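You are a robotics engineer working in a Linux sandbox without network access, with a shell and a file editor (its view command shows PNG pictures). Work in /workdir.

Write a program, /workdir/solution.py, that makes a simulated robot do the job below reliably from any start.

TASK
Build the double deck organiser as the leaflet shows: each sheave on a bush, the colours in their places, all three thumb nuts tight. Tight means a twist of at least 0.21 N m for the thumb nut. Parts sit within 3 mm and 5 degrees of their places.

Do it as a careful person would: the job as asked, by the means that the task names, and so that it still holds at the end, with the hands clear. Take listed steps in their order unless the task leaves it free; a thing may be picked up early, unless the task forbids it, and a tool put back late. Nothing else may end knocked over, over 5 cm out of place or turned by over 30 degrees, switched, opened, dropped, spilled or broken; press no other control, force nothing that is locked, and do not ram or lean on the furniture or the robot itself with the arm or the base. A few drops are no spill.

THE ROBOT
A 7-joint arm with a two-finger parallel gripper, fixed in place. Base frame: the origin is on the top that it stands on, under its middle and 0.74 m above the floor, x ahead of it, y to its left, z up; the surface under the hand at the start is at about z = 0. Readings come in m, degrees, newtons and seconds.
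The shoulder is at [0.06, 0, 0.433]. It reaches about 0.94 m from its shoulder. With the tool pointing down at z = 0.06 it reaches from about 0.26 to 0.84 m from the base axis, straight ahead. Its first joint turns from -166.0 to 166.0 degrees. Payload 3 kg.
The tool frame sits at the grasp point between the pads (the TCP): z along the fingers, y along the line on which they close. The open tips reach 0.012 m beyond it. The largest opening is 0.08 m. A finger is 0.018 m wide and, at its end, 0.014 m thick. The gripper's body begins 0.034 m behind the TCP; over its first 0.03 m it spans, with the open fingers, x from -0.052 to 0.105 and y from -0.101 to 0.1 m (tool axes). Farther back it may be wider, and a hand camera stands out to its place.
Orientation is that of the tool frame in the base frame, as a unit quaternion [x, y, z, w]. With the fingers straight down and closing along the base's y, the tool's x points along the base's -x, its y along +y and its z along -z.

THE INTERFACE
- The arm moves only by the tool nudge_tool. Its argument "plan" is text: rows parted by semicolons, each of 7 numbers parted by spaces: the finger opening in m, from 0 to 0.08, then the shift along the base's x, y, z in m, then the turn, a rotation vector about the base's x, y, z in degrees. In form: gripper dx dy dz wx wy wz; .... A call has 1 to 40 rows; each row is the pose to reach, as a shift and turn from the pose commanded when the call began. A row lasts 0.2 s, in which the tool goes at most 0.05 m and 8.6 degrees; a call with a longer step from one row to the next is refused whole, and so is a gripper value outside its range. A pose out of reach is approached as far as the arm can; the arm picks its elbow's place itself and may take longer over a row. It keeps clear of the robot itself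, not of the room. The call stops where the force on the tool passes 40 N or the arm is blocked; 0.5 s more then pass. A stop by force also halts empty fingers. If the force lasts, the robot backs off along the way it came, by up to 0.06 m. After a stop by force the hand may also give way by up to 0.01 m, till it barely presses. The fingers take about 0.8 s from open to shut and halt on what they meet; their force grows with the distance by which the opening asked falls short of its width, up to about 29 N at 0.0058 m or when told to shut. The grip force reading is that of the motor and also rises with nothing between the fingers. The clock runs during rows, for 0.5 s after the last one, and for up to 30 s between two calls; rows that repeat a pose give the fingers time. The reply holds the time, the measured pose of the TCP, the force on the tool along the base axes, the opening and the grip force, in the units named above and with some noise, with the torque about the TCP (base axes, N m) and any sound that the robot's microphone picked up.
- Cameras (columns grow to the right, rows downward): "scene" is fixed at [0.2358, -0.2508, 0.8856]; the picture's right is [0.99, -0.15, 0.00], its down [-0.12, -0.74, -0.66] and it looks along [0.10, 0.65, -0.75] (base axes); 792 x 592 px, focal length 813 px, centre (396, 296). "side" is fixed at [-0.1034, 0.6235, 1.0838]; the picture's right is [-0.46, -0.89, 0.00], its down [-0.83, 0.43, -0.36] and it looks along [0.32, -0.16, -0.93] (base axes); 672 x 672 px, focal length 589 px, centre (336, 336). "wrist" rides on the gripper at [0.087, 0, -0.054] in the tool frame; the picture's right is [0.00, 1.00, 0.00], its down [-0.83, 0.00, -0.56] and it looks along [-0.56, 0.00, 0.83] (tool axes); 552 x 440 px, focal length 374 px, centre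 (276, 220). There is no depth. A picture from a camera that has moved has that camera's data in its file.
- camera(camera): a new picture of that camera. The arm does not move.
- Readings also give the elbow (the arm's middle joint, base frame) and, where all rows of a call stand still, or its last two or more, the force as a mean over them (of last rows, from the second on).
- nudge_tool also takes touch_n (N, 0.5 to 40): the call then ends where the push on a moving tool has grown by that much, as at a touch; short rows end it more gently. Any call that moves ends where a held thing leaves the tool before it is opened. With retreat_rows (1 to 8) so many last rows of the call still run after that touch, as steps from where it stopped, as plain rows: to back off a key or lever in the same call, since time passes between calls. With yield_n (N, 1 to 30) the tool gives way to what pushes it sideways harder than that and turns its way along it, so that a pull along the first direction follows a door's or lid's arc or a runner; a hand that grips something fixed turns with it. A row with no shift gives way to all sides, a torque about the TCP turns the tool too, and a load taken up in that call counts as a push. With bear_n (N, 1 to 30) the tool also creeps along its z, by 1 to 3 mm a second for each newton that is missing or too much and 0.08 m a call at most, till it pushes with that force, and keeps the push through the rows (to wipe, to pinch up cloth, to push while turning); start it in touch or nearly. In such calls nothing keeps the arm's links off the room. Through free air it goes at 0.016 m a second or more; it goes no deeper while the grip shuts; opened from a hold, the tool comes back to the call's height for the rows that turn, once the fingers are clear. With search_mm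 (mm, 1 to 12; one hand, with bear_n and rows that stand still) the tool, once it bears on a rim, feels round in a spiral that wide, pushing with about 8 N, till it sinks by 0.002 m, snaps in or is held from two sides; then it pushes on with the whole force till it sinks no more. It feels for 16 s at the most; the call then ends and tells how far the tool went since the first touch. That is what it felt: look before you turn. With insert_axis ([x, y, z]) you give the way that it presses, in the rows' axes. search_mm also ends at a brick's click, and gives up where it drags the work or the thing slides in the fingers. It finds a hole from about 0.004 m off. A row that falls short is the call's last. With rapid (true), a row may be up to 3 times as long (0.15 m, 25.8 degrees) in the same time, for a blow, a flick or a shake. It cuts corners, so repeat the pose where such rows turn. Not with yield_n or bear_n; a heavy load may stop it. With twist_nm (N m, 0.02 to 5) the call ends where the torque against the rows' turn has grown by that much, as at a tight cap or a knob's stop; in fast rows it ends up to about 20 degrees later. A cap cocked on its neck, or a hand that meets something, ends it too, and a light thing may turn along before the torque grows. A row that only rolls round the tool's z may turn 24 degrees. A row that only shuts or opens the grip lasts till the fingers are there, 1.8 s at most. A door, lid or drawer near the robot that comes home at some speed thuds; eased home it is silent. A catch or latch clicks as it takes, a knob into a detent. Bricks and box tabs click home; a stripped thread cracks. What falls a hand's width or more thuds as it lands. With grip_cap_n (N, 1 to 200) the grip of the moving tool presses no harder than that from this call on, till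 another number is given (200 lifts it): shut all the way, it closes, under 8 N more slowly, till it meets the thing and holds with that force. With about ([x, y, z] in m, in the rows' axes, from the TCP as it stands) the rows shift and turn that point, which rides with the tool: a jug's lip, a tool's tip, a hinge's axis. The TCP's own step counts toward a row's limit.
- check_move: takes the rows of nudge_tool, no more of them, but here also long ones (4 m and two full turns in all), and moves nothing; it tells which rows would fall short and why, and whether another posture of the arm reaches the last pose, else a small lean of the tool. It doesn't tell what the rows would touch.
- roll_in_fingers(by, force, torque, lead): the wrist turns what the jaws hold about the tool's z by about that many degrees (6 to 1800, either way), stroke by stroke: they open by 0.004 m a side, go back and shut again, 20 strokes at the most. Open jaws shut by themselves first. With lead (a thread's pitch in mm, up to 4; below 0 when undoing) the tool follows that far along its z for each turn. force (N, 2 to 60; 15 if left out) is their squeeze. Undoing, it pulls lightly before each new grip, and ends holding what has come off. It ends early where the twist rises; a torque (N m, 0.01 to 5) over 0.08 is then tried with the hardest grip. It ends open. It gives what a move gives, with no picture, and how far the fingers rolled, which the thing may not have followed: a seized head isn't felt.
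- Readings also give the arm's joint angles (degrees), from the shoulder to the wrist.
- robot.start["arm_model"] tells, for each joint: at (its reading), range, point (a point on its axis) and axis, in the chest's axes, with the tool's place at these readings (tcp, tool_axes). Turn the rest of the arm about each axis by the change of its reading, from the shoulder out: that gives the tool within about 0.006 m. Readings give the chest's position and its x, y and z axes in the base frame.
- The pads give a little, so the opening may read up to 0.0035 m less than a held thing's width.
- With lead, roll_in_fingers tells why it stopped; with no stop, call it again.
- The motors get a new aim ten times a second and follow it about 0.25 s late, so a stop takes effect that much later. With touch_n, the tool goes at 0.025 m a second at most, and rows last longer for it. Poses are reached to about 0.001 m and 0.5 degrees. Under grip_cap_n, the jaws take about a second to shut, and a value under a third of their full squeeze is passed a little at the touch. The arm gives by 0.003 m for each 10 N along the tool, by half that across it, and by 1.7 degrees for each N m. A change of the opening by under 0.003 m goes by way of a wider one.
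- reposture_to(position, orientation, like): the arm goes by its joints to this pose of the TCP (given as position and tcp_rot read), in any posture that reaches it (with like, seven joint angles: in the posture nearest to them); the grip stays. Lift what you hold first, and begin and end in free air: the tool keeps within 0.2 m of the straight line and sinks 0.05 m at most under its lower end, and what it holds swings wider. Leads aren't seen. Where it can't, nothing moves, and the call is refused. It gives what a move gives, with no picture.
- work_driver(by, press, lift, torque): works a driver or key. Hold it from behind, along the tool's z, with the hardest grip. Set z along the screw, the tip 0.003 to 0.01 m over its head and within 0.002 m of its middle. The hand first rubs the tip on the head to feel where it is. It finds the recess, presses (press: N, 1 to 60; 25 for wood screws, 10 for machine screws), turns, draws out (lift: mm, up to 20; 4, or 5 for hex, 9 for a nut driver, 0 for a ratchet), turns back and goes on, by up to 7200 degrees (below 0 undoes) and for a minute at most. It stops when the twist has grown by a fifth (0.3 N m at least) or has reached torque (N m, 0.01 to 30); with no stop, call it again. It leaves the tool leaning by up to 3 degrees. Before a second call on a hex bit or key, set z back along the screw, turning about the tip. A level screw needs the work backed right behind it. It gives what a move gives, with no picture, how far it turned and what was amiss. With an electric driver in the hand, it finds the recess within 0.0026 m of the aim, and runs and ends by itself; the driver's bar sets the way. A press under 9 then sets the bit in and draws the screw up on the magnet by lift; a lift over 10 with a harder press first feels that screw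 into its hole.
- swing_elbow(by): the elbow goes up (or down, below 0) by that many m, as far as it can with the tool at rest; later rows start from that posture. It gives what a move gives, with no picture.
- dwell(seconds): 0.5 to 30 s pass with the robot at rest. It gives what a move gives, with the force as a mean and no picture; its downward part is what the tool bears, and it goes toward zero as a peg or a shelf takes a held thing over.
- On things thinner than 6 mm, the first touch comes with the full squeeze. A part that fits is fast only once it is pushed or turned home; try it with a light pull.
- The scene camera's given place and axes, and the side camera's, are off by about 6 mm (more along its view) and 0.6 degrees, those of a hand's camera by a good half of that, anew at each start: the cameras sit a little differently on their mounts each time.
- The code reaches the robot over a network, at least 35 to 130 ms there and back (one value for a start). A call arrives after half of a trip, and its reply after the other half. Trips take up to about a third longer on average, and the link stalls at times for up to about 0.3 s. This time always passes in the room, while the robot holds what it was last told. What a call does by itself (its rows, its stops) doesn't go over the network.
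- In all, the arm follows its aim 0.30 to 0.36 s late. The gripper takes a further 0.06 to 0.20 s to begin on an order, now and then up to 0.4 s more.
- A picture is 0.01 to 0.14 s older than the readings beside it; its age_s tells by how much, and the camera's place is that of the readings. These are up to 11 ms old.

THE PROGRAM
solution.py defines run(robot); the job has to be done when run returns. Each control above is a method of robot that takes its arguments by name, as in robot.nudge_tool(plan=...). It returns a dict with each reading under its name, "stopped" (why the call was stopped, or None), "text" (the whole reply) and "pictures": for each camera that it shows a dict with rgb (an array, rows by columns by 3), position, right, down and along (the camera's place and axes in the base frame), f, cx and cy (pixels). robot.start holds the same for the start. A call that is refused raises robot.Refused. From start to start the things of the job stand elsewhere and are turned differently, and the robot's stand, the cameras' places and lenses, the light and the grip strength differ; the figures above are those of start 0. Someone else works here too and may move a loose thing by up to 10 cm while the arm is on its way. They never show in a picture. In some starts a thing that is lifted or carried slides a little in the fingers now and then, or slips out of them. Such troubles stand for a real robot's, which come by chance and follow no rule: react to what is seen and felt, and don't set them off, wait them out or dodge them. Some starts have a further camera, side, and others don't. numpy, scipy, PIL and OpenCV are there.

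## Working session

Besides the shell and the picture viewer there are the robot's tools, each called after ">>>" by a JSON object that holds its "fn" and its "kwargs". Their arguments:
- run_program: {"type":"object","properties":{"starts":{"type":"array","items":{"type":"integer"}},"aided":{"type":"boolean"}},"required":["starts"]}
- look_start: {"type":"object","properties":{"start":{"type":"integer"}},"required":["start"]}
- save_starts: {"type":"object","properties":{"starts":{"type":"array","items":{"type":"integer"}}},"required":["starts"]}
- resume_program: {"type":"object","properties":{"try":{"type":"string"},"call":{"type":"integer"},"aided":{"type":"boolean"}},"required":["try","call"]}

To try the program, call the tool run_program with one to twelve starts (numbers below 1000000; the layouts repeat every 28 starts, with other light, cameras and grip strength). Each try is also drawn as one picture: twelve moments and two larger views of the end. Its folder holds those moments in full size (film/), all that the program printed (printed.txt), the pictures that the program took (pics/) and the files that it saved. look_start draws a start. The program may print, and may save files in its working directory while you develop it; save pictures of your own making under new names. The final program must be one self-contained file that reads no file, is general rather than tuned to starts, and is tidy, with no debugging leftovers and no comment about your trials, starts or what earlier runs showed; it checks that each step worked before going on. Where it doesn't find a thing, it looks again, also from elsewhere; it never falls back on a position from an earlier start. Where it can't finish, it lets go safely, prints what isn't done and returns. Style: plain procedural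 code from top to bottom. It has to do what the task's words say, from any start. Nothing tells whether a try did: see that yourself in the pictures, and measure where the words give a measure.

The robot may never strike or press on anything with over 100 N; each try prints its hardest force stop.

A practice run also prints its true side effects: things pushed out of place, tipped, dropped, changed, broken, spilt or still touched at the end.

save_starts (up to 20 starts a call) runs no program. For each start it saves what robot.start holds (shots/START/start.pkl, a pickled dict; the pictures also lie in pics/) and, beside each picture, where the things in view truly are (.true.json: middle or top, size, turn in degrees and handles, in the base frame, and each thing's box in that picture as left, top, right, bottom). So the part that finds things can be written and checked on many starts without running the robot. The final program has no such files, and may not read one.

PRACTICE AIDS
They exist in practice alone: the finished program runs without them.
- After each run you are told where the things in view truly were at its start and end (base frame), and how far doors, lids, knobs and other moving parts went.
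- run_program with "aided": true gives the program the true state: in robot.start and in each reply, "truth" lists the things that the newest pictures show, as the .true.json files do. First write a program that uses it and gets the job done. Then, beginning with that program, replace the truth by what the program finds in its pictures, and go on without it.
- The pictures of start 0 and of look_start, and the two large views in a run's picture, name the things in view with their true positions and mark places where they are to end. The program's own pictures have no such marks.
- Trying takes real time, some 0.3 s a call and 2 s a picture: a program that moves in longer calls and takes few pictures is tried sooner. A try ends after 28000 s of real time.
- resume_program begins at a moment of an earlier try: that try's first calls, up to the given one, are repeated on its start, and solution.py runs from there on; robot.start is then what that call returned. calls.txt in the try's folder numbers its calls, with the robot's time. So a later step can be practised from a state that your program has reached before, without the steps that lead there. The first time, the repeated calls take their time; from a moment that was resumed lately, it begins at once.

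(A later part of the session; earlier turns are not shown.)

>>> {"fn": "run_program", "kwargs": {"starts": [0,1,2,3,4,5,6,7], "aided": true}}

```text
start 0: the program ran to its end; ended at 2297 s after 732 calls; force stops 0; side effects: none; picture: runs/017_start0/film.png
truly, at the start (base frame, m): axle bush middle [0.061, 0.574, 0.008], turned 21.0 degrees; red sheave middle [0.236, 0.342, 0.007], turned -104.0 degrees; axle bush middle [0.335, 0.692, 0.008], turned -141.0 degrees; white sheave middle [0.529, 0.153, 0.007], turned 35.0 degrees; axle bush middle [0.436, 0.439, 0.008], turned 156.0 degrees; green sheave middle [0.065, 0.437, 0.007], turned 167.0 degrees; middle plate middle [0.19, 0.501, 0.017], turned -90.0 degrees; axle bush middle [0.39, 0.678, 0.008], turned 3.0 degrees; yellow sheave middle [0.226, 0.195, 0.007], turned -13.0 degrees; axle bush middle [0.205, 0.664, 0.008], turned 20.0 degrees; blue sheave middle [0.337, 0.225, 0.007], turned 124.0 degrees; axle bush middle [0.396, 0.627, 0.008], turned -69.0 degrees; black sheave middle [0.14, 0.304, 0.007], turned -123.0 degrees; cover plate middle [0.264, 0.5, 0.017], turned -90.0 degrees; thumb nut middle [0.284, 0.668, 0.008], turned 70.0 degrees; thumb nut middle [0.413, 0.251, 0.008], turned -103.0 degrees
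truly, at the end (base frame, m): axle bush middle [0.375, 0.363, 0.05], turned 21.0 degrees; red sheave middle [0.376, 0.487, 0.029], turned -104.0 degrees; axle bush middle [0.375, 0.487, 0.05], turned -71.0 degrees; white sheave middle [0.376, 0.425, 0.029], turned 65.0 degrees; axle bush middle [0.375, 0.487, 0.029], turned -90.0 degrees; green sheave middle [0.375, 0.363, 0.029], turned 167.0 degrees; middle plate middle [0.375, 0.425, 0.04], turned -90.0 degrees; axle bush middle [0.375, 0.363, 0.029], turned -17.0 degrees; yellow sheave middle [0.376, 0.488, 0.05], turned 112.0 degrees; axle bush middle [0.375, 0.425, 0.05], turned -15.0 degrees; blue sheave middle [0.375, 0.425, 0.05], turned 120.0 degrees; axle bush middle [0.375, 0.425, 0.029], turned -99.0 degrees; black sheave middle [0.375, 0.363, 0.05], turned 176.0 degrees; cover plate middle [0.375, 0.425, 0.061], turned -90.0 degrees; thumb nut middle [0.375, 0.425, 0.071], turned 46.0 degrees; thumb nut middle [0.375, 0.487, 0.071], turned -10.0 degrees
the bush left the fingers
the bush left the fingers
the middle plate left the fingers
the bush left the fingers
the bush left the fingers
the black sheave left the fingers
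the organiser is built and its nuts are tight

start 1: the program ran to its end; ended at 1862 s after 802 calls; force stops 1, the hardest at 40 N; side effects: none; picture: runs/017_start1/film.png
truly, at the start (base frame, m): axle bush middle [0.03, 0.427, 0.008], turned -16.0 degrees; red sheave middle [0.085, 0.32, 0.007], turned 130.0 degrees; axle bush middle [0.124, 0.539, 0.008], turned -1.0 degrees; white sheave middle [0.246, 0.279, 0.007], turned 9.0 degrees; axle bush middle [0.414, 0.254, 0.008], turned 2.0 degrees; green sheave middle [0.17, 0.244, 0.007], turned -68.0 degrees; middle plate middle [0.188, 0.425, 0.017], turned -90.0 degrees; axle bush middle [0.021, 0.545, 0.008], turned -73.0 degrees; yellow sheave middle [0.272, 0.158, 0.007], turned -90.0 degrees; axle bush middle [0.09, 0.404, 0.008], turned -51.0 degrees; blue sheave middle [0.321, 0.243, 0.007], turned 14.0 degrees; axle bush middle [0.27, 0.55, 0.008], turned 123.0 degrees; black sheave middle [0.531, 0.132, 0.007], turned 81.0 degrees; cover plate middle [0.262, 0.425, 0.017], turned -90.0 degrees; thumb nut middle [0.395, 0.644, 0.008], turned -132.0 degrees; thumb nut middle [0.092, 0.676, 0.008], turned 96.0 degrees
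truly, at the end (base frame, m): axle bush middle [0.375, 0.487, 0.05], turned -151.0 degrees; red sheave middle [0.375, 0.488, 0.029], turned 160.0 degrees; axle bush middle [0.375, 0.363, 0.05], turned 154.0 degrees; white sheave middle [0.374, 0.425, 0.029], turned -47.0 degrees; green sheave middle [0.375, 0.363, 0.029], turned -68.0 degrees; middle plate middle [0.375, 0.425, 0.04], turned -90.0 degrees; axle bush middle [0.375, 0.425, 0.05], turned -74.0 degrees; yellow sheave middle [0.375, 0.487, 0.05], turned -85.0 degrees; axle bush middle [0.375, 0.363, 0.029], turned 41.0 degrees; blue sheave middle [0.376, 0.425, 0.05], turned 4.0 degrees; axle bush middle [0.375, 0.425, 0.03], turned 119.0 degrees; black sheave middle [0.376, 0.363, 0.05], turned 106.0 degrees; cover plate middle [0.375, 0.426, 0.061], turned -90.0 degrees; thumb nut middle [0.375, 0.425, 0.071], turned 159.0 degrees; thumb nut middle [0.375, 0.363, 0.071], turned 73.0 degrees; thumb nut middle [0.375, 0.487, 0.071], turned -50.0 degrees
the bush left the fingers
the bush left the fingers
the nut left the fingers
the organiser is built and its nuts are tight

start 2: the program ran to its end; ended at 792 s after 788 calls; force stops 0; side effects: none; picture: runs/017_start2/film.png
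truly, at the start (base frame, m): axle bush middle [0.345, 0.163, 0.008], turned 13.0 degrees; red sheave middle [0.418, 0.051, 0.007], turned 73.0 degrees; axle bush middle [0.528, -0.087, 0.008], turned -24.0 degrees; white sheave middle [0.416, -0.055, 0.007], turned -138.0 degrees; axle bush middle [0.734, 0.164, 0.008], turned 90.0 degrees; green sheave middle [0.242, 0.048, 0.007], turned -136.0 degrees; middle plate middle [0.484, 0.218, 0.017], turned -131.0 degrees; axle bush middle [0.673, 0.16, 0.008], turned 26.0 degrees; yellow sheave middle [0.319, 0.089, 0.007], turned -151.0 degrees; axle bush middle [0.656, 0.24, 0.008], turned 22.0 degrees; blue sheave middle [0.395, -0.23, 0.007], turned 38.0 degrees; axle bush middle [0.607, 0.151, 0.008], turned -43.0 degrees; black sheave middle [0.207, 0.138, 0.007], turned 43.0 degrees; cover plate middle [0.539, 0.169, 0.017], turned -131.0 degrees; thumb nut middle [0.651, 0.307, 0.008], turned 138.0 degrees; thumb nut middle [0.538, 0.407, 0.008], turned 151.0 degrees
truly, at the end (base frame, m): axle bush middle [0.522, -0.008, 0.051], turned 13.0 degrees; red sheave middle [0.611, 0.079, 0.029], turned 79.0 degrees; axle bush middle [0.566, 0.035, 0.03], turned 66.0 degrees; white sheave middle [0.566, 0.036, 0.029], turned -128.0 degrees; axle bush middle [0.61, 0.079, 0.051], turned 65.0 degrees; green sheave middle [0.521, -0.009, 0.029], turned 124.0 degrees; middle plate middle [0.566, 0.035, 0.04], turned -135.0 degrees; axle bush middle [0.522, -0.009, 0.03], turned 41.0 degrees; yellow sheave middle [0.61, 0.079, 0.05], turned -151.0 degrees; axle bush middle [0.566, 0.035, 0.051], turned 83.0 degrees; blue sheave middle [0.567, 0.035, 0.05], turned 142.0 degrees; axle bush middle [0.61, 0.079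, 0.03], turned -130.0 degrees; black sheave middle [0.207, 0.138, 0.007], turned 43.0 degrees; cover plate middle [0.539, 0.169, 0.017], turned -131.0 degrees; thumb nut middle [0.651, 0.307, 0.008], turned 138.0 degrees; thumb nut middle [0.538, 0.407, 0.008], turned 151.0 degrees
not done: black sheave, cover plate, nut, nut, nut

start 3: the program ran to its end; ended at 832 s after 916 calls; force stops 0; side effects: none; picture: runs/017_start3/film.png
truly, at the start (base frame, m): axle bush middle [0.662, 0.295, 0.008], turned 115.0 degrees; red sheave middle [0.37, 0.004, 0.007], turned -155.0 degrees; axle bush middle [0.55, 0.307, 0.008], turned -52.0 degrees; white sheave middle [0.457, -0.139, 0.007], turned 38.0 degrees; axle bush middle [0.654, 0.166, 0.008], turned -13.0 degrees; green sheave middle [0.245, 0.146, 0.007], turned 156.0 degrees; middle plate middle [0.438, 0.16, 0.017], turned -126.0 degrees; axle bush middle [0.707, 0.264, 0.008], turned -168.0 degrees; yellow sheave middle [0.275, -0.029, 0.007], turned 11.0 degrees; axle bush middle [0.604, 0.302, 0.008], turned -26.0 degrees; blue sheave middle [0.361, -0.125, 0.007], turned -108.0 degrees; axle bush middle [0.728, 0.205, 0.008], turned 170.0 degrees; black sheave middle [0.29, 0.081, 0.007], turned -125.0 degrees; cover plate middle [0.498, 0.117, 0.017], turned -126.0 degrees; thumb nut middle [0.473, 0.424, 0.008], turned -49.0 degrees; thumb nut middle [0.435, 0.265, 0.008], turned 41.0 degrees
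truly, at the end (base frame, m): axle bush middle [0.522, -0.009, 0.051], turned -159.0 degrees; red sheave middle [0.609, 0.08, 0.029], turned -155.0 degrees; axle bush middle [0.566, 0.035, 0.051], turned -52.0 degrees; white sheave middle [0.566, 0.036, 0.029], turned 78.0 degrees; axle bush middle [0.609, 0.08, 0.03], turned -13.0 degrees; green sheave middle [0.523, -0.008, 0.029], turned 77.0 degrees; middle plate middle [0.566, 0.035, 0.04], turned -135.0 degrees; axle bush middle [0.522, -0.009, 0.03], turned -152.0 degrees; yellow sheave middle [0.61, 0.08, 0.05], turned 141.0 degrees; axle bush middle [0.61, 0.079, 0.051], turned -29.0 degrees; blue sheave middle [0.567, 0.035, 0.05], turned -103.0 degrees; axle bush middle [0.566, 0.035, 0.03], turned 165.0 degrees; black sheave middle [0.29, 0.081, 0.007], turned -125.0 degrees; cover plate middle [0.498, 0.117, 0.017], turned -126.0 degrees; thumb nut middle [0.473, 0.424, 0.008], turned -49.0 degrees; thumb nut middle [0.435, 0.265, 0.008], turned 41.0 degrees
not done: black sheave, cover plate, nut, nut, nut

start 4: the program ran to its end; ended at 1313 s after 598 calls; force stops 0; side effects: none; picture: runs/017_start4/film.png
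truly, at the start (base frame, m): axle bush middle [0.326, 0.633, 0.008], turned -56.0 degrees; red sheave middle [0.386, 0.255, 0.007], turned 141.0 degrees; axle bush middle [0.107, 0.48, 0.008], turned -169.0 degrees; white sheave middle [0.307, 0.184, 0.007], turned 1.0 degrees; axle bush middle [0.086, 0.672, 0.008], turned 142.0 degrees; green sheave middle [0.205, 0.159, 0.007], turned -86.0 degrees; middle plate middle [0.194, 0.427, 0.017], turned -93.0 degrees; axle bush middle [0.11, 0.424, 0.008], turned -47.0 degrees; yellow sheave middle [0.249, 0.258, 0.007], turned -63.0 degrees; axle bush middle [0.109, 0.622, 0.008], turned 114.0 degrees; blue sheave middle [0.058, 0.328, 0.007], turned 128.0 degrees; axle bush middle [0.367, 0.621, 0.008], turned -8.0 degrees; black sheave middle [0.177, 0.626, 0.007], turned -179.0 degrees; cover plate middle [0.268, 0.424, 0.017], turned -93.0 degrees; thumb nut middle [0.252, 0.671, 0.008], turned 52.0 degrees; thumb nut middle [0.277, 0.595, 0.008], turned 142.0 degrees
truly, at the end (base frame, m): axle bush middle [0.374, 0.425, 0.03], turned -56.0 degrees; red sheave middle [0.375, 0.486, 0.029], turned 101.0 degrees; axle bush middle [0.375, 0.487, 0.05], turned -167.0 degrees; white sheave middle [0.375, 0.425, 0.029], turned 156.0 degrees; axle bush middle [0.375, 0.363, 0.05], turned 141.0 degrees; green sheave middle [0.375, 0.363, 0.029], turned 48.0 degrees; middle plate middle [0.375, 0.425, 0.04], turned -90.0 degrees; yellow sheave middle [0.375, 0.488, 0.05], turned -63.0 degrees; axle bush middle [0.375, 0.426, 0.05], turned 70.0 degrees; blue sheave middle [0.375, 0.426, 0.05], turned 128.0 degrees; axle bush middle [0.375, 0.487, 0.029], turned -43.0 degrees; black sheave middle [0.376, 0.363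, 0.05], turned -179.0 degrees; cover plate middle [0.375, 0.425, 0.061], turned -90.0 degrees; thumb nut middle [0.375, 0.425, 0.071], turned 0.0 degrees; thumb nut middle [0.375, 0.487, 0.071], turned 168.0 degrees; thumb nut middle [0.513, 0.685, 0.008], turned 173.0 degrees
the nut left the fingers
not done: nut

start 5: the program ran to its end; ended at 1720 s after 612 calls; force stops 0; side effects: none; picture: runs/017_start5/film.png
truly, at the start (base frame, m): axle bush middle [0.108, 0.496, 0.008], turned 95.0 degrees; red sheave middle [0.177, 0.234, 0.007], turned -88.0 degrees; axle bush middle [0.266, 0.534, 0.008], turned 113.0 degrees; white sheave middle [0.449, 0.101, 0.007], turned -51.0 degrees; axle bush middle [0.449, 0.278, 0.008], turned -92.0 degrees; green sheave middle [0.304, 0.222, 0.007], turned -121.0 degrees; middle plate middle [0.188, 0.375, 0.017], turned -90.0 degrees; axle bush middle [0.295, 0.659, 0.008], turned -99.0 degrees; yellow sheave middle [0.29, 0.121, 0.007], turned 169.0 degrees; axle bush middle [0.347, 0.557, 0.008], turned -83.0 degrees; blue sheave middle [0.392, 0.182, 0.007], turned 105.0 degrees; axle bush middle [0.475, 0.633, 0.008], turned -72.0 degrees; black sheave middle [0.055, 0.402, 0.007], turned -51.0 degrees; cover plate middle [0.262, 0.375, 0.017], turned -90.0 degrees; thumb nut middle [0.397, 0.54, 0.008], turned -25.0 degrees; thumb nut middle [0.439, 0.414, 0.008], turned 173.0 degrees
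truly, at the end (base frame, m): axle bush middle [0.375, 0.313, 0.05], turned 95.0 degrees; red sheave middle [0.375, 0.438, 0.029], turned -82.0 degrees; white sheave middle [0.374, 0.375, 0.029], turned -39.0 degrees; axle bush middle [0.375, 0.437, 0.029], turned -5.0 degrees; green sheave middle [0.375, 0.314, 0.029], turned -121.0 degrees; middle plate middle [0.374, 0.375, 0.04], turned -90.0 degrees; axle bush middle [0.375, 0.375, 0.05], turned -145.0 degrees; yellow sheave middle [0.375, 0.438, 0.05], turned -26.0 degrees; axle bush middle [0.375, 0.375, 0.029], turned -114.0 degrees; blue sheave middle [0.375, 0.376, 0.05], turned 128.0 degrees; axle bush middle [0.375, 0.437, 0.05], turned -77.0 degrees; black sheave middle [0.375, 0.314, 0.05], turned -41.0 degrees; cover plate middle [0.374, 0.375, 0.061], turned -90.0 degrees; thumb nut middle [0.375, 0.375, 0.071], turned -94.0 degrees; thumb nut middle [0.375, 0.437, 0.071], turned -125.0 degrees; thumb nut middle [0.375, 0.313, 0.071], turned 3.0 degrees
the organiser is built and its nuts are tight

start 6: the program ran to its end; ended at 1237 s after 804 calls; force stops 0; side effects: none; picture: runs/017_start6/film.png
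truly, at the start (base frame, m): axle bush middle [0.432, 0.535, 0.008], turned -130.0 degrees; red sheave middle [0.206, 0.277, 0.007], turned -77.0 degrees; axle bush middle [0.107, 0.358, 0.008], turned -75.0 degrees; white sheave middle [0.301, 0.257, 0.007], turned -112.0 degrees; axle bush middle [0.259, 0.342, 0.008], turned 44.0 degrees; green sheave middle [0.092, 0.263, 0.007], turned -60.0 degrees; middle plate middle [0.205, 0.475, 0.017], turned -91.0 degrees; axle bush middle [0.081, 0.675, 0.008], turned -147.0 degrees; yellow sheave middle [0.238, 0.165, 0.007], turned -47.0 degrees; axle bush middle [0.387, 0.599, 0.008], turned 68.0 degrees; blue sheave middle [0.417, 0.245, 0.007], turned 164.0 degrees; axle bush middle [0.173, 0.682, 0.008], turned 15.0 degrees; black sheave middle [0.037, 0.518, 0.007], turned 58.0 degrees; cover plate middle [0.279, 0.473, 0.017], turned -91.0 degrees; thumb nut middle [0.201, 0.624, 0.008], turned -48.0 degrees; thumb nut middle [0.442, 0.452, 0.008], turned 110.0 degrees
truly, at the end (base frame, m): axle bush middle [0.375, 0.488, 0.03], turned -50.0 degrees; red sheave middle [0.322, 0.444, 0.017], turned 80.0 degrees; axle bush middle [0.375, 0.363, 0.03], turned 31.0 degrees; white sheave middle [0.301, 0.257, 0.007], turned -112.0 degrees; axle bush middle [0.324, 0.389, 0.01], turned 61.0 degrees; green sheave middle [0.092, 0.263, 0.007], turned -60.0 degrees; middle plate middle [0.205, 0.475, 0.017], turned -91.0 degrees; axle bush middle [0.081, 0.675, 0.008], turned -147.0 degrees; yellow sheave middle [0.238, 0.165, 0.007], turned -47.0 degrees; axle bush middle [0.375, 0.425, 0.03], turned 8.0 degrees; blue sheave middle [0.417, 0.245, 0.007], turned 164.0 degrees; axle bush middle [0.173, 0.682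, 0.008], turned 15.0 degrees; black sheave middle [0.037, 0.518, 0.007], turned 58.0 degrees; cover plate middle [0.278, 0.473, 0.017], turned -92.0 degrees; thumb nut middle [0.201, 0.624, 0.008], turned -48.0 degrees; thumb nut middle [0.442, 0.452, 0.008], turned 110.0 degrees
the bush left the fingers
the bush left the fingers
the red sheave left the fingers
the red sheave left the fingers
not done: red sheave, white sheave, green sheave, middle plate, bush, bush, bush, yellow sheave, blue sheave, black sheave, cover plate, nut, nut, nut

start 7: the program ran to its end; ended at 1707 s after 723 calls; force stops 0; side effects: none; picture: runs/017_start7/film.png
truly, at the start (base frame, m): axle bush middle [-0.013, -0.602, 0.008], turned -20.0 degrees; red sheave middle [-0.16, -0.429, 0.007], turned -47.0 degrees; axle bush middle [0.019, -0.38, 0.008], turned -142.0 degrees; white sheave middle [0.116, -0.251, 0.007], turned -127.0 degrees; axle bush middle [0.061, -0.516, 0.008], turned 178.0 degrees; green sheave middle [0.052, -0.299, 0.007], turned 137.0 degrees; middle plate middle [0.168, -0.433, 0.017], turned 135.0 degrees; axle bush middle [0.263, -0.511, 0.008], turned -136.0 degrees; yellow sheave middle [-0.087, -0.366, 0.007], turned 39.0 degrees; axle bush middle [0.239, -0.692, 0.008], turned 122.0 degrees; blue sheave middle [-0.048, -0.437, 0.007], turned -45.0 degrees; axle bush middle [0.415, -0.566, 0.008], turned 146.0 degrees; black sheave middle [0.292, -0.417, 0.007], turned 167.0 degrees; cover plate middle [0.115, -0.486, 0.017], turned 135.0 degrees; thumb nut middle [0.212, -0.354, 0.008], turned -108.0 degrees; thumb nut middle [0.34, -0.591, 0.008], turned -68.0 degrees
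truly, at the end (base frame, m): axle bush middle [0.036, -0.566, 0.029], turned 71.0 degrees; red sheave middle [0.079, -0.61, 0.029], turned 3.0 degrees; axle bush middle [-0.008, -0.521, 0.029], turned -142.0 degrees; white sheave middle [0.036, -0.565, 0.029], turned -157.0 degrees; axle bush middle [0.079, -0.61, 0.029], turned 88.0 degrees; green sheave middle [-0.008, -0.521, 0.029], turned 137.0 degrees; middle plate middle [0.035, -0.566, 0.04], turned 135.0 degrees; axle bush middle [0.08, -0.61, 0.05], turned -149.0 degrees; yellow sheave middle [0.08, -0.61, 0.05], turned 179.0 degrees; axle bush middle [0.036, -0.566, 0.05], turned 122.0 degrees; blue sheave middle [0.036, -0.566, 0.05], turned -45.0 degrees; axle bush middle [-0.008, -0.522, 0.05], turned 142.0 degrees; black sheave middle [-0.008, -0.522, 0.05], turned 167.0 degrees; cover plate middle [0.035, -0.566, 0.061], turned 135.0 degrees; thumb nut middle [0.036, -0.566, 0.071], turned 79.0 degrees; thumb nut middle [0.305, -0.677, 0.008], turned -50.0 degrees
the nut left the fingers
the nut left the fingers
not done: nut
```

```bash
cd /workdir; sort -k2 -n /tmp/mem.log | tail -1; sort -k3 -n /tmp/mem.log | tail -1; for d in runs/017_*; do echo $d $(tail -1 $d/log.txt | cut -c1-30); done
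```

```text
18:04:26 2063 24
18:19:42 1501 24
runs/017_start0 732 nudge 7 t2297/2454 [0.3
runs/017_start1 802 nudge 7 t1862/1799 [0.3
runs/017_start2 788 nudge 2 t792/1107 [0.57
runs/017_start3 916 nudge 2 t832/1136 [0.57
runs/017_start4 598 nudge 7 t1313/1425 [0.3
runs/017_start5 612 nudge 7 t1720/1724 [0.3
runs/017_start6 804 nudge 7 t1237/1239 [0.3
runs/017_start7 723 nudge 8 t1707/1716 [0.2
```

```bash
cd /workdir; ls; wc -l src/*; ls runs | tail -20; cat mk.sh
```

```text
__pycache__
base0.npy
base1.npy
base13.npy
base19.npy
base3.npy
base7.npy
cal.pkl
calib0.py
dev.py
lib0.py
lib1.py
mech1.py
mk.sh
mont.py
pics
runs
shots
solution.py
src
start0
t.py
t2.py
t3.py
t4.py
t5.py
t6.py
v
   68 src/a_head.py
  108 src/b_move.py
   86 src/c_pic.py
  126 src/d_cal.py
  145 src/e_parts.py
  212 src/f_room.py
   51 src/g_survey.py
  196 src/h_plan.py
  480 src/i_work.py
   11 src/z_collect.py
   42 src/z_dev.py
   27 src/z_probe.py
 1552 total
012_start21
013_start15
013_start2
013_start23
013_start26
013_start9
014_start1
015_start3
016_start0
016_start23
016_start26
016_start3
017_start0
017_start1
017_start2
017_start3
017_start4
017_start5
017_start6
017_start7
#!/bin/bash
cd /workdir; cat src/[a-y]_*.py src/z_dev.py > solution.py; python3 -m py_compile solution.py && python3 -m pyflakes solution.py 2>/dev/null; wc -l solution.py
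```

```bash
cd /workdir; cat src/a_head.py src/b_move.py src/c_pic.py
```

```text
"""Build the double deck organiser: bushes, sheaves, two plates and three thumb nuts.

The wrist camera finds the base, the parts and what stands in the way. Each part is
looked at closely, gripped, felt onto its stud and checked before the next one.
Lengths are in metres and angles in degrees. A pose is (x, y, z, yaw, tilt): the tool
points down, turned by yaw, and leans by tilt about the line on which the fingers close.
"""
import cv2
import numpy as np
from scipy import ndimage
from scipy.optimize import least_squares, linear_sum_assignment
from scipy.spatial.transform import Rotation

UP = np.array([0.0, 0.0, 1.0])

# The base, in its own frame: x along the studs toward the orange label.
WOOD = (0.119, 0.039, 0.016)  # half length, half width, top
BED = (0.0946, 0.0246, 0.022)
BED_EDGE = (0.0178, 0.0203)  # heights of its outline on a side that faces the camera, and on one that does not
LABEL_X = 0.108
STUDS = (0.062, 0.0, -0.062)
STUD_TOP = 0.080

CAMERA_IN_TOOL = np.array([0.0866, 0.0, -0.0532])
CAMERA_AXES = np.array([[0.0, -0.8262, -0.5634], [1.0, 0.0, 0.0], [0.0, -0.5634, 0.8262]])
YAW_RANGE = (-100.0, 190.0)  # what the last joint allows, counted from the tool's bearing
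HIGH, NEAR = 0.40, 0.36  # height and radius at which the arm may swing before it knows the room

WIDE_LOOKS = ((-0.42, 0.14, 0.45, -30, 5), (-0.33, 0.17, 0.45, -5, 3), (-0.28, 0.06, 0.46, -10, 20), (-0.12, -0.19, 0.46, 0, 25),
              (0.10, -0.20, 0.46, 0, 25), (0.10, 0.03, 0.46, 0, 25), (-0.12, 0.03, 0.46, 0, 25),
              (0.0, 0.17, 0.44, 10, 0), (0.14, -0.16, 0.45, 90, 12), (-0.04, -0.16, 0.46, 175, 15),
              (0.14, 0.0, 0.45, 80, 12))
CLOSE_LOOKS = ((0.0, 0.0, 0.30, 90, 15), (-0.02, 0.0, 0.22, 90, 10), (0.0, 0.0, 0.22, 45, 5),
               (0.0, 0.0, 0.24, 0, 25), (0.0, 0.0, 0.22, -40, 5), (0.0, 0.0, 0.19, -85, 0), (0.0, 0.0, 0.19, 95, 0))

RINGS = {"bush": (0.010, 0.0045, 0.015), "sheave": (0.025, 0.0105, 0.014),
         "nut": (0.014, 0.004, 0.015)}  # radius, bore radius, height
PLATE = (0.095, 0.020, 0.006)  # half length, half width, thickness
PLATE_HOLE = 0.005
CHAMFERS = {"bush": 0.0012, "sheave": 0.0008, "nut": 0.0004, "plate": 0.0008}  # edges show so far below the top
RACK_TOP = 0.014
HUES = {"red": 0.0, "yellow": 45.0, "green": 135.0, "blue": 215.0}
CELL = 0.002
BOARD_TOP = 0.29
STAND = ((-0.20, -0.13, 0.06), (0.135, 0.20, 0.10))  # corners of the slab under the robot
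WALL_GAP = 0.011  # from the table's edge to the wall behind it
WORK_AREA = (0.43, 0.48)  # how far from the base its parts can lie

# The hand, in the tool's frame: corners of boxes, and how thick a finger is up from its tip.
HAND = (((-0.022, -0.104, -0.100), (0.022, 0.101, -0.035)), ((-0.032, -0.075, -0.100), (0.032, 0.075, -0.060)),
        ((-0.052, -0.016, -0.085), (-0.030, 0.016, -0.045)), ((0.030, -0.012, -0.100), (0.090, 0.012, -0.075)),
        ((-0.030, -0.085, -0.150), (0.030, -0.040, -0.105)))
CAMERA_BODY = ((-0.016, -0.011, -0.030), (0.016, 0.013, -0.002))
FINGER = ((0.012, 0.016), (0.0, 0.019), (-0.012, 0.023), (-0.024, 0.026))
TIP = 0.012
SHOULDER = np.array([0.06, 0.0, 0.433])
MARGINS = (0.002, 0.004, 0.006, 0.008, 0.012)
HOVER = 0.085
TILTS = (0, 6, -6, 12, -12, 18, -18, 25, -25, 35, 45)

# From the leaflet: each layer's parts from the orange label on, and the height at which they sit.
LAYERS = ((("bush",) * 3, 0.022), (("red sheave", "white sheave", "green sheave"), 0.022), (("middle plate",), 0.037),
          (("bush",) * 3, 0.043), (("yellow sheave", "blue sheave", "black sheave"), 0.043), (("cover plate",), 0.058),
          (("nut",) * 3, 0.064))
LOWEST_TCP = STUD_TOP - 0.0335  # keeps the palm off the stud
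NUT_START = 0.072
PITCH = 1.25
TIGHTEN, PROOF = 0.30, 0.26  # twists with which a nut is tightened and then tried


# ---------------------------------------------------------------- moving the arm

def turn_z(angle):
    return Rotation.from_euler("z", angle, degrees=True).as_matrix()


def tool_axes(pose):
    """Rotation matrix of the tool at a pose, or matrices at an array of poses."""
    angles = np.asarray(pose)[..., 3:5] + [0.0, 180.0]
    return Rotation.from_euler("ZY", angles, degrees=True).as_matrix()


def bearing(point):
    return np.degrees(np.arctan2(point[1], point[0]))


def wrap(angle):
    return (angle + 180.0) % 360.0 - 180.0


def yaw_within_range(yaw, point):
    """The same yaw, counted so that the last joint stays nearest to its middle."""
    middle = bearing(point) + np.mean(YAW_RANGE)
    return middle + wrap(yaw - middle)


def shifted(pose, shift):
    return np.r_[pose[:3] + shift, pose[3:]]


def measured_axes(job):
    return Rotation.from_quat(job["reading"]["tcp_rot"]).as_matrix()


def adopt_measured_pose(job):
    """After a stop the commanded pose is no longer the one asked for."""
    reading = job["reading"]
    axes = measured_axes(job)
    yaw = bearing(axes[:, 1]) - 90.0
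    by_joint = bearing(reading["position"]) - reading["joint angles"][6]
    tilt = np.degrees(np.arctan2(axes[2, 0], -axes[2, 2]))
    job["pose"] = np.r_[reading["position"], by_joint + wrap(yaw - by_joint), tilt]
    job["axes"] = axes
    job["settled"] = 1


def between(start, goal, shares):
    """Poses on the way from start to goal; long ways bend round the robot's stand."""
    shares = np.asarray(shares)[:, None]
    poses = start + shares * (goal - start)
    ends = np.array([[np.hypot(*p[:2]), np.radians(bearing(p))] for p in (start, goal)])
    if abs(ends[1, 1] - ends[0, 1]) > 0.35:
        radius, angle = (ends[0] + shares * (ends[1] - ends[0])).T
        poses[:, 0], poses[:, 1] = radius * np.cos(angle), radius * np.sin(angle)
    return poses


def plan_text(job, poses):
    turns = Rotation.from_matrix(tool_axes(poses) @ job["axes"].T).as_rotvec(degrees=True)
    rows = np.column_stack([np.full(len(poses), job["opening"]), poses[:, :3] - job["pose"][:3], turns])
    return ";".join(" ".join(f"{value:.5f}" for value in row) for row in rows)


def send(job, poses, **options):
    """Run one call of rows. True if it ran to its end."""
    reading = job["robot"].nudge_tool(plan=plan_text(job, poses), **options)
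    job["reading"] = reading
    miss = np.array(reading["position"]) - poses[-1, :3]
    if reading["stopped"] or "out of reach" in reading["text"]:
        adopt_measured_pose(job)
        return False
    moved = np.linalg.norm(poses[-1] - job["pose"]) > 1e-6
    job["pose"], job["axes"] = poses[-1].copy(), tool_axes(poses[-1])
    if moved and np.linalg.norm(reading["force"]) < 3.0 and np.linalg.norm(miss) < 0.008:
        job["settled"] = min(job["settled"] + 1, 6)
        job["pose"][:3] += miss / job["settled"]
    return True


def move(job, goal, step=0.04, **options):
    """Go to a pose, starting and ending softly. True if nothing stopped the arm."""
    start = job["pose"].copy()
    way = between(start, goal, np.linspace(0, 1, 9))
    length = np.linalg.norm(np.diff(way[:, :3], axis=0), axis=1).max() * 8
    turn = np.linalg.norm(goal[3:] - start[3:])
    count = int(max(2, np.ceil(1.5 * max(length / step, turn / 7.5))))
    shares = np.arange(1, count + 1) / count
    poses = between(start, goal, shares ** 2 * (3 - 2 * shares))
    calls = int(np.ceil(max(count / 38, turn / 110)))
    return all(send(job, rows, **options) for rows in np.array_split(poses, calls))


def set_fingers(job, opening):
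    job["opening"] = opening
    send(job, job["pose"][None])
    return job["reading"]["opening"]


def reachable(job, waypoints):
    """Ask the arm whether it can follow these poses from where it is."""
    ends = [job["pose"], *waypoints]
    poses = []
    for start, goal in zip(ends, ends[1:]):
        count = 1 + int(max(np.linalg.norm(goal[:3] - start[:3]) / 0.15, abs(goal[3] - start[3]) / 50))
        poses.extend(between(start, goal, np.arange(1, count + 1) / count))
    return "would fall short" not in job["robot"].check_move(plan=plan_text(job, np.array(poses)))


# ---------------------------------------------------------------- pictures

def take_view(job):
    """A wrist picture with the tool's pose; the lower corners show only the fingers."""
    picture = job["robot"].camera(camera="wrist")["pictures"]["wrist"]
    axes = np.column_stack([picture["right"], picture["down"], picture["along"]])
    rgb = np.ascontiguousarray(picture["rgb"])
    height, width = rgb.shape[:2]
    rows, columns = np.mgrid[:height, :width]
    gap = 0.27 * width * job["reading"]["opening"] / 0.08 - 0.05 * width
    fingers = (rows > 0.70 * height) & (abs(columns - picture["cx"]) > gap)
    view = {"rgb": rgb, "f": picture["f"], "centre": np.array([picture["cx"], picture["cy"]]),
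            "tcp": np.array(job["reading"]["position"]), "free": ~fingers,
            "tool": Rotation.from_matrix(axes @ CAMERA_AXES.T).as_matrix()}
    return place_camera(view, job["mount"])


def place_camera(view, mount):
    """Set the camera's place and axes from the tool's pose and the mount's error."""
    view["eye"] = view["tcp"] + view["tool"] @ (CAMERA_IN_TOOL + mount[:3])
    view["axes"] = view["tool"] @ CAMERA_AXES @ cv2.Rodrigues(np.array(mount[3:6]))[0]
    return view


def project(view, points):
    local = (points - view["eye"]) @ view["axes"]
    return view["centre"] + view["f"] * local[..., :2] / np.maximum(local[..., 2:], 1e-4)


def rays(view, pixels):
    local = np.column_stack([(pixels - view["centre"]) / view["f"], np.ones(len(pixels))])
    return local @ view["axes"].T / np.linalg.norm(local, axis=1)[:, None]


def sample(image, pixels):
    """Values of an image at a two-dimensional array of pixels; zero outside it."""
    pixels = np.clip(pixels, -9.0, 9999.0).astype(np.float32)
    return cv2.remap(image.astype(np.float32, copy=False), pixels, None, cv2.INTER_LINEAR)


def level_grid(centre, half, cell, height, yaw=0.0):
    """Points of a level grid, rows along its y and columns along its x."""
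    counts = np.round(np.broadcast_to(half, 2) / cell)
    x, y = np.meshgrid(*(np.arange(-n, n + 1) * cell for n in counts))
    return np.dstack([x, y, np.zeros_like(x)]) @ turn_z(yaw).T + [centre[0], centre[1], height]


def from_above(view, grid):
    """The picture laid onto a grid, and where on the grid it shows anything."""
    pixels = project(view, grid)
    return sample(view["rgb"], pixels), sample(view["free"], pixels) > 0.99


def redness(rgb):
    return (rgb[..., 0] - rgb[..., 1]) / (rgb[..., 0] + rgb[..., 1] + 20.0)


def box_mean(image, half, cell):
    size = tuple(2 * int(round(h / cell)) + 1 for h in half)
    return cv2.blur(image, size, borderType=cv2.BORDER_CONSTANT), size[0] * size[1]


def band_mean(image, inner, outer, cell):
    (a, small), (b, large) = box_mean(image, inner, cell), box_mean(image, outer, cell)
    return (b * large - a * small) / (large - small)


def spot_base(view, centre, half, yaws, cell):
    """Best match for a dark bed in a wooden frame: (score, x, y, yaw)."""
    best = (-1.0, 0.0, 0.0, 0.0)
    for yaw in yaws:
        grid = level_grid(centre, half, cell, 0.018, yaw)
        rgb, seen = from_above(view, grid)
        if not seen.any():
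            continue
        grey = rgb.mean(axis=2)
        wood = np.clip((redness(rgb) - np.median(redness(rgb)[seen]).clip(0, 0.06) - 0.08) / 0.1, 0, 1) * seen
        dark = np.clip((0.75 - grey / np.percentile(grey[seen], 70)) / 0.25, 0, 1) * (1 - wood) * seen
        score = (band_mean(wood, (0.098, 0.027), (0.117, 0.037), cell)
                 * abs(box_mean(dark, (0.092, 0.021), cell)[0]) ** 0.5
                 * (1 - band_mean(np.maximum(wood, ~seen), (0.122, 0.043), (0.134, 0.055), cell)))
        row, column = np.unravel_index(score.argmax(), score.shape)
        best = max(best, (float(score[row, column]), *grid[row, column, :2], yaw))
    return best
```

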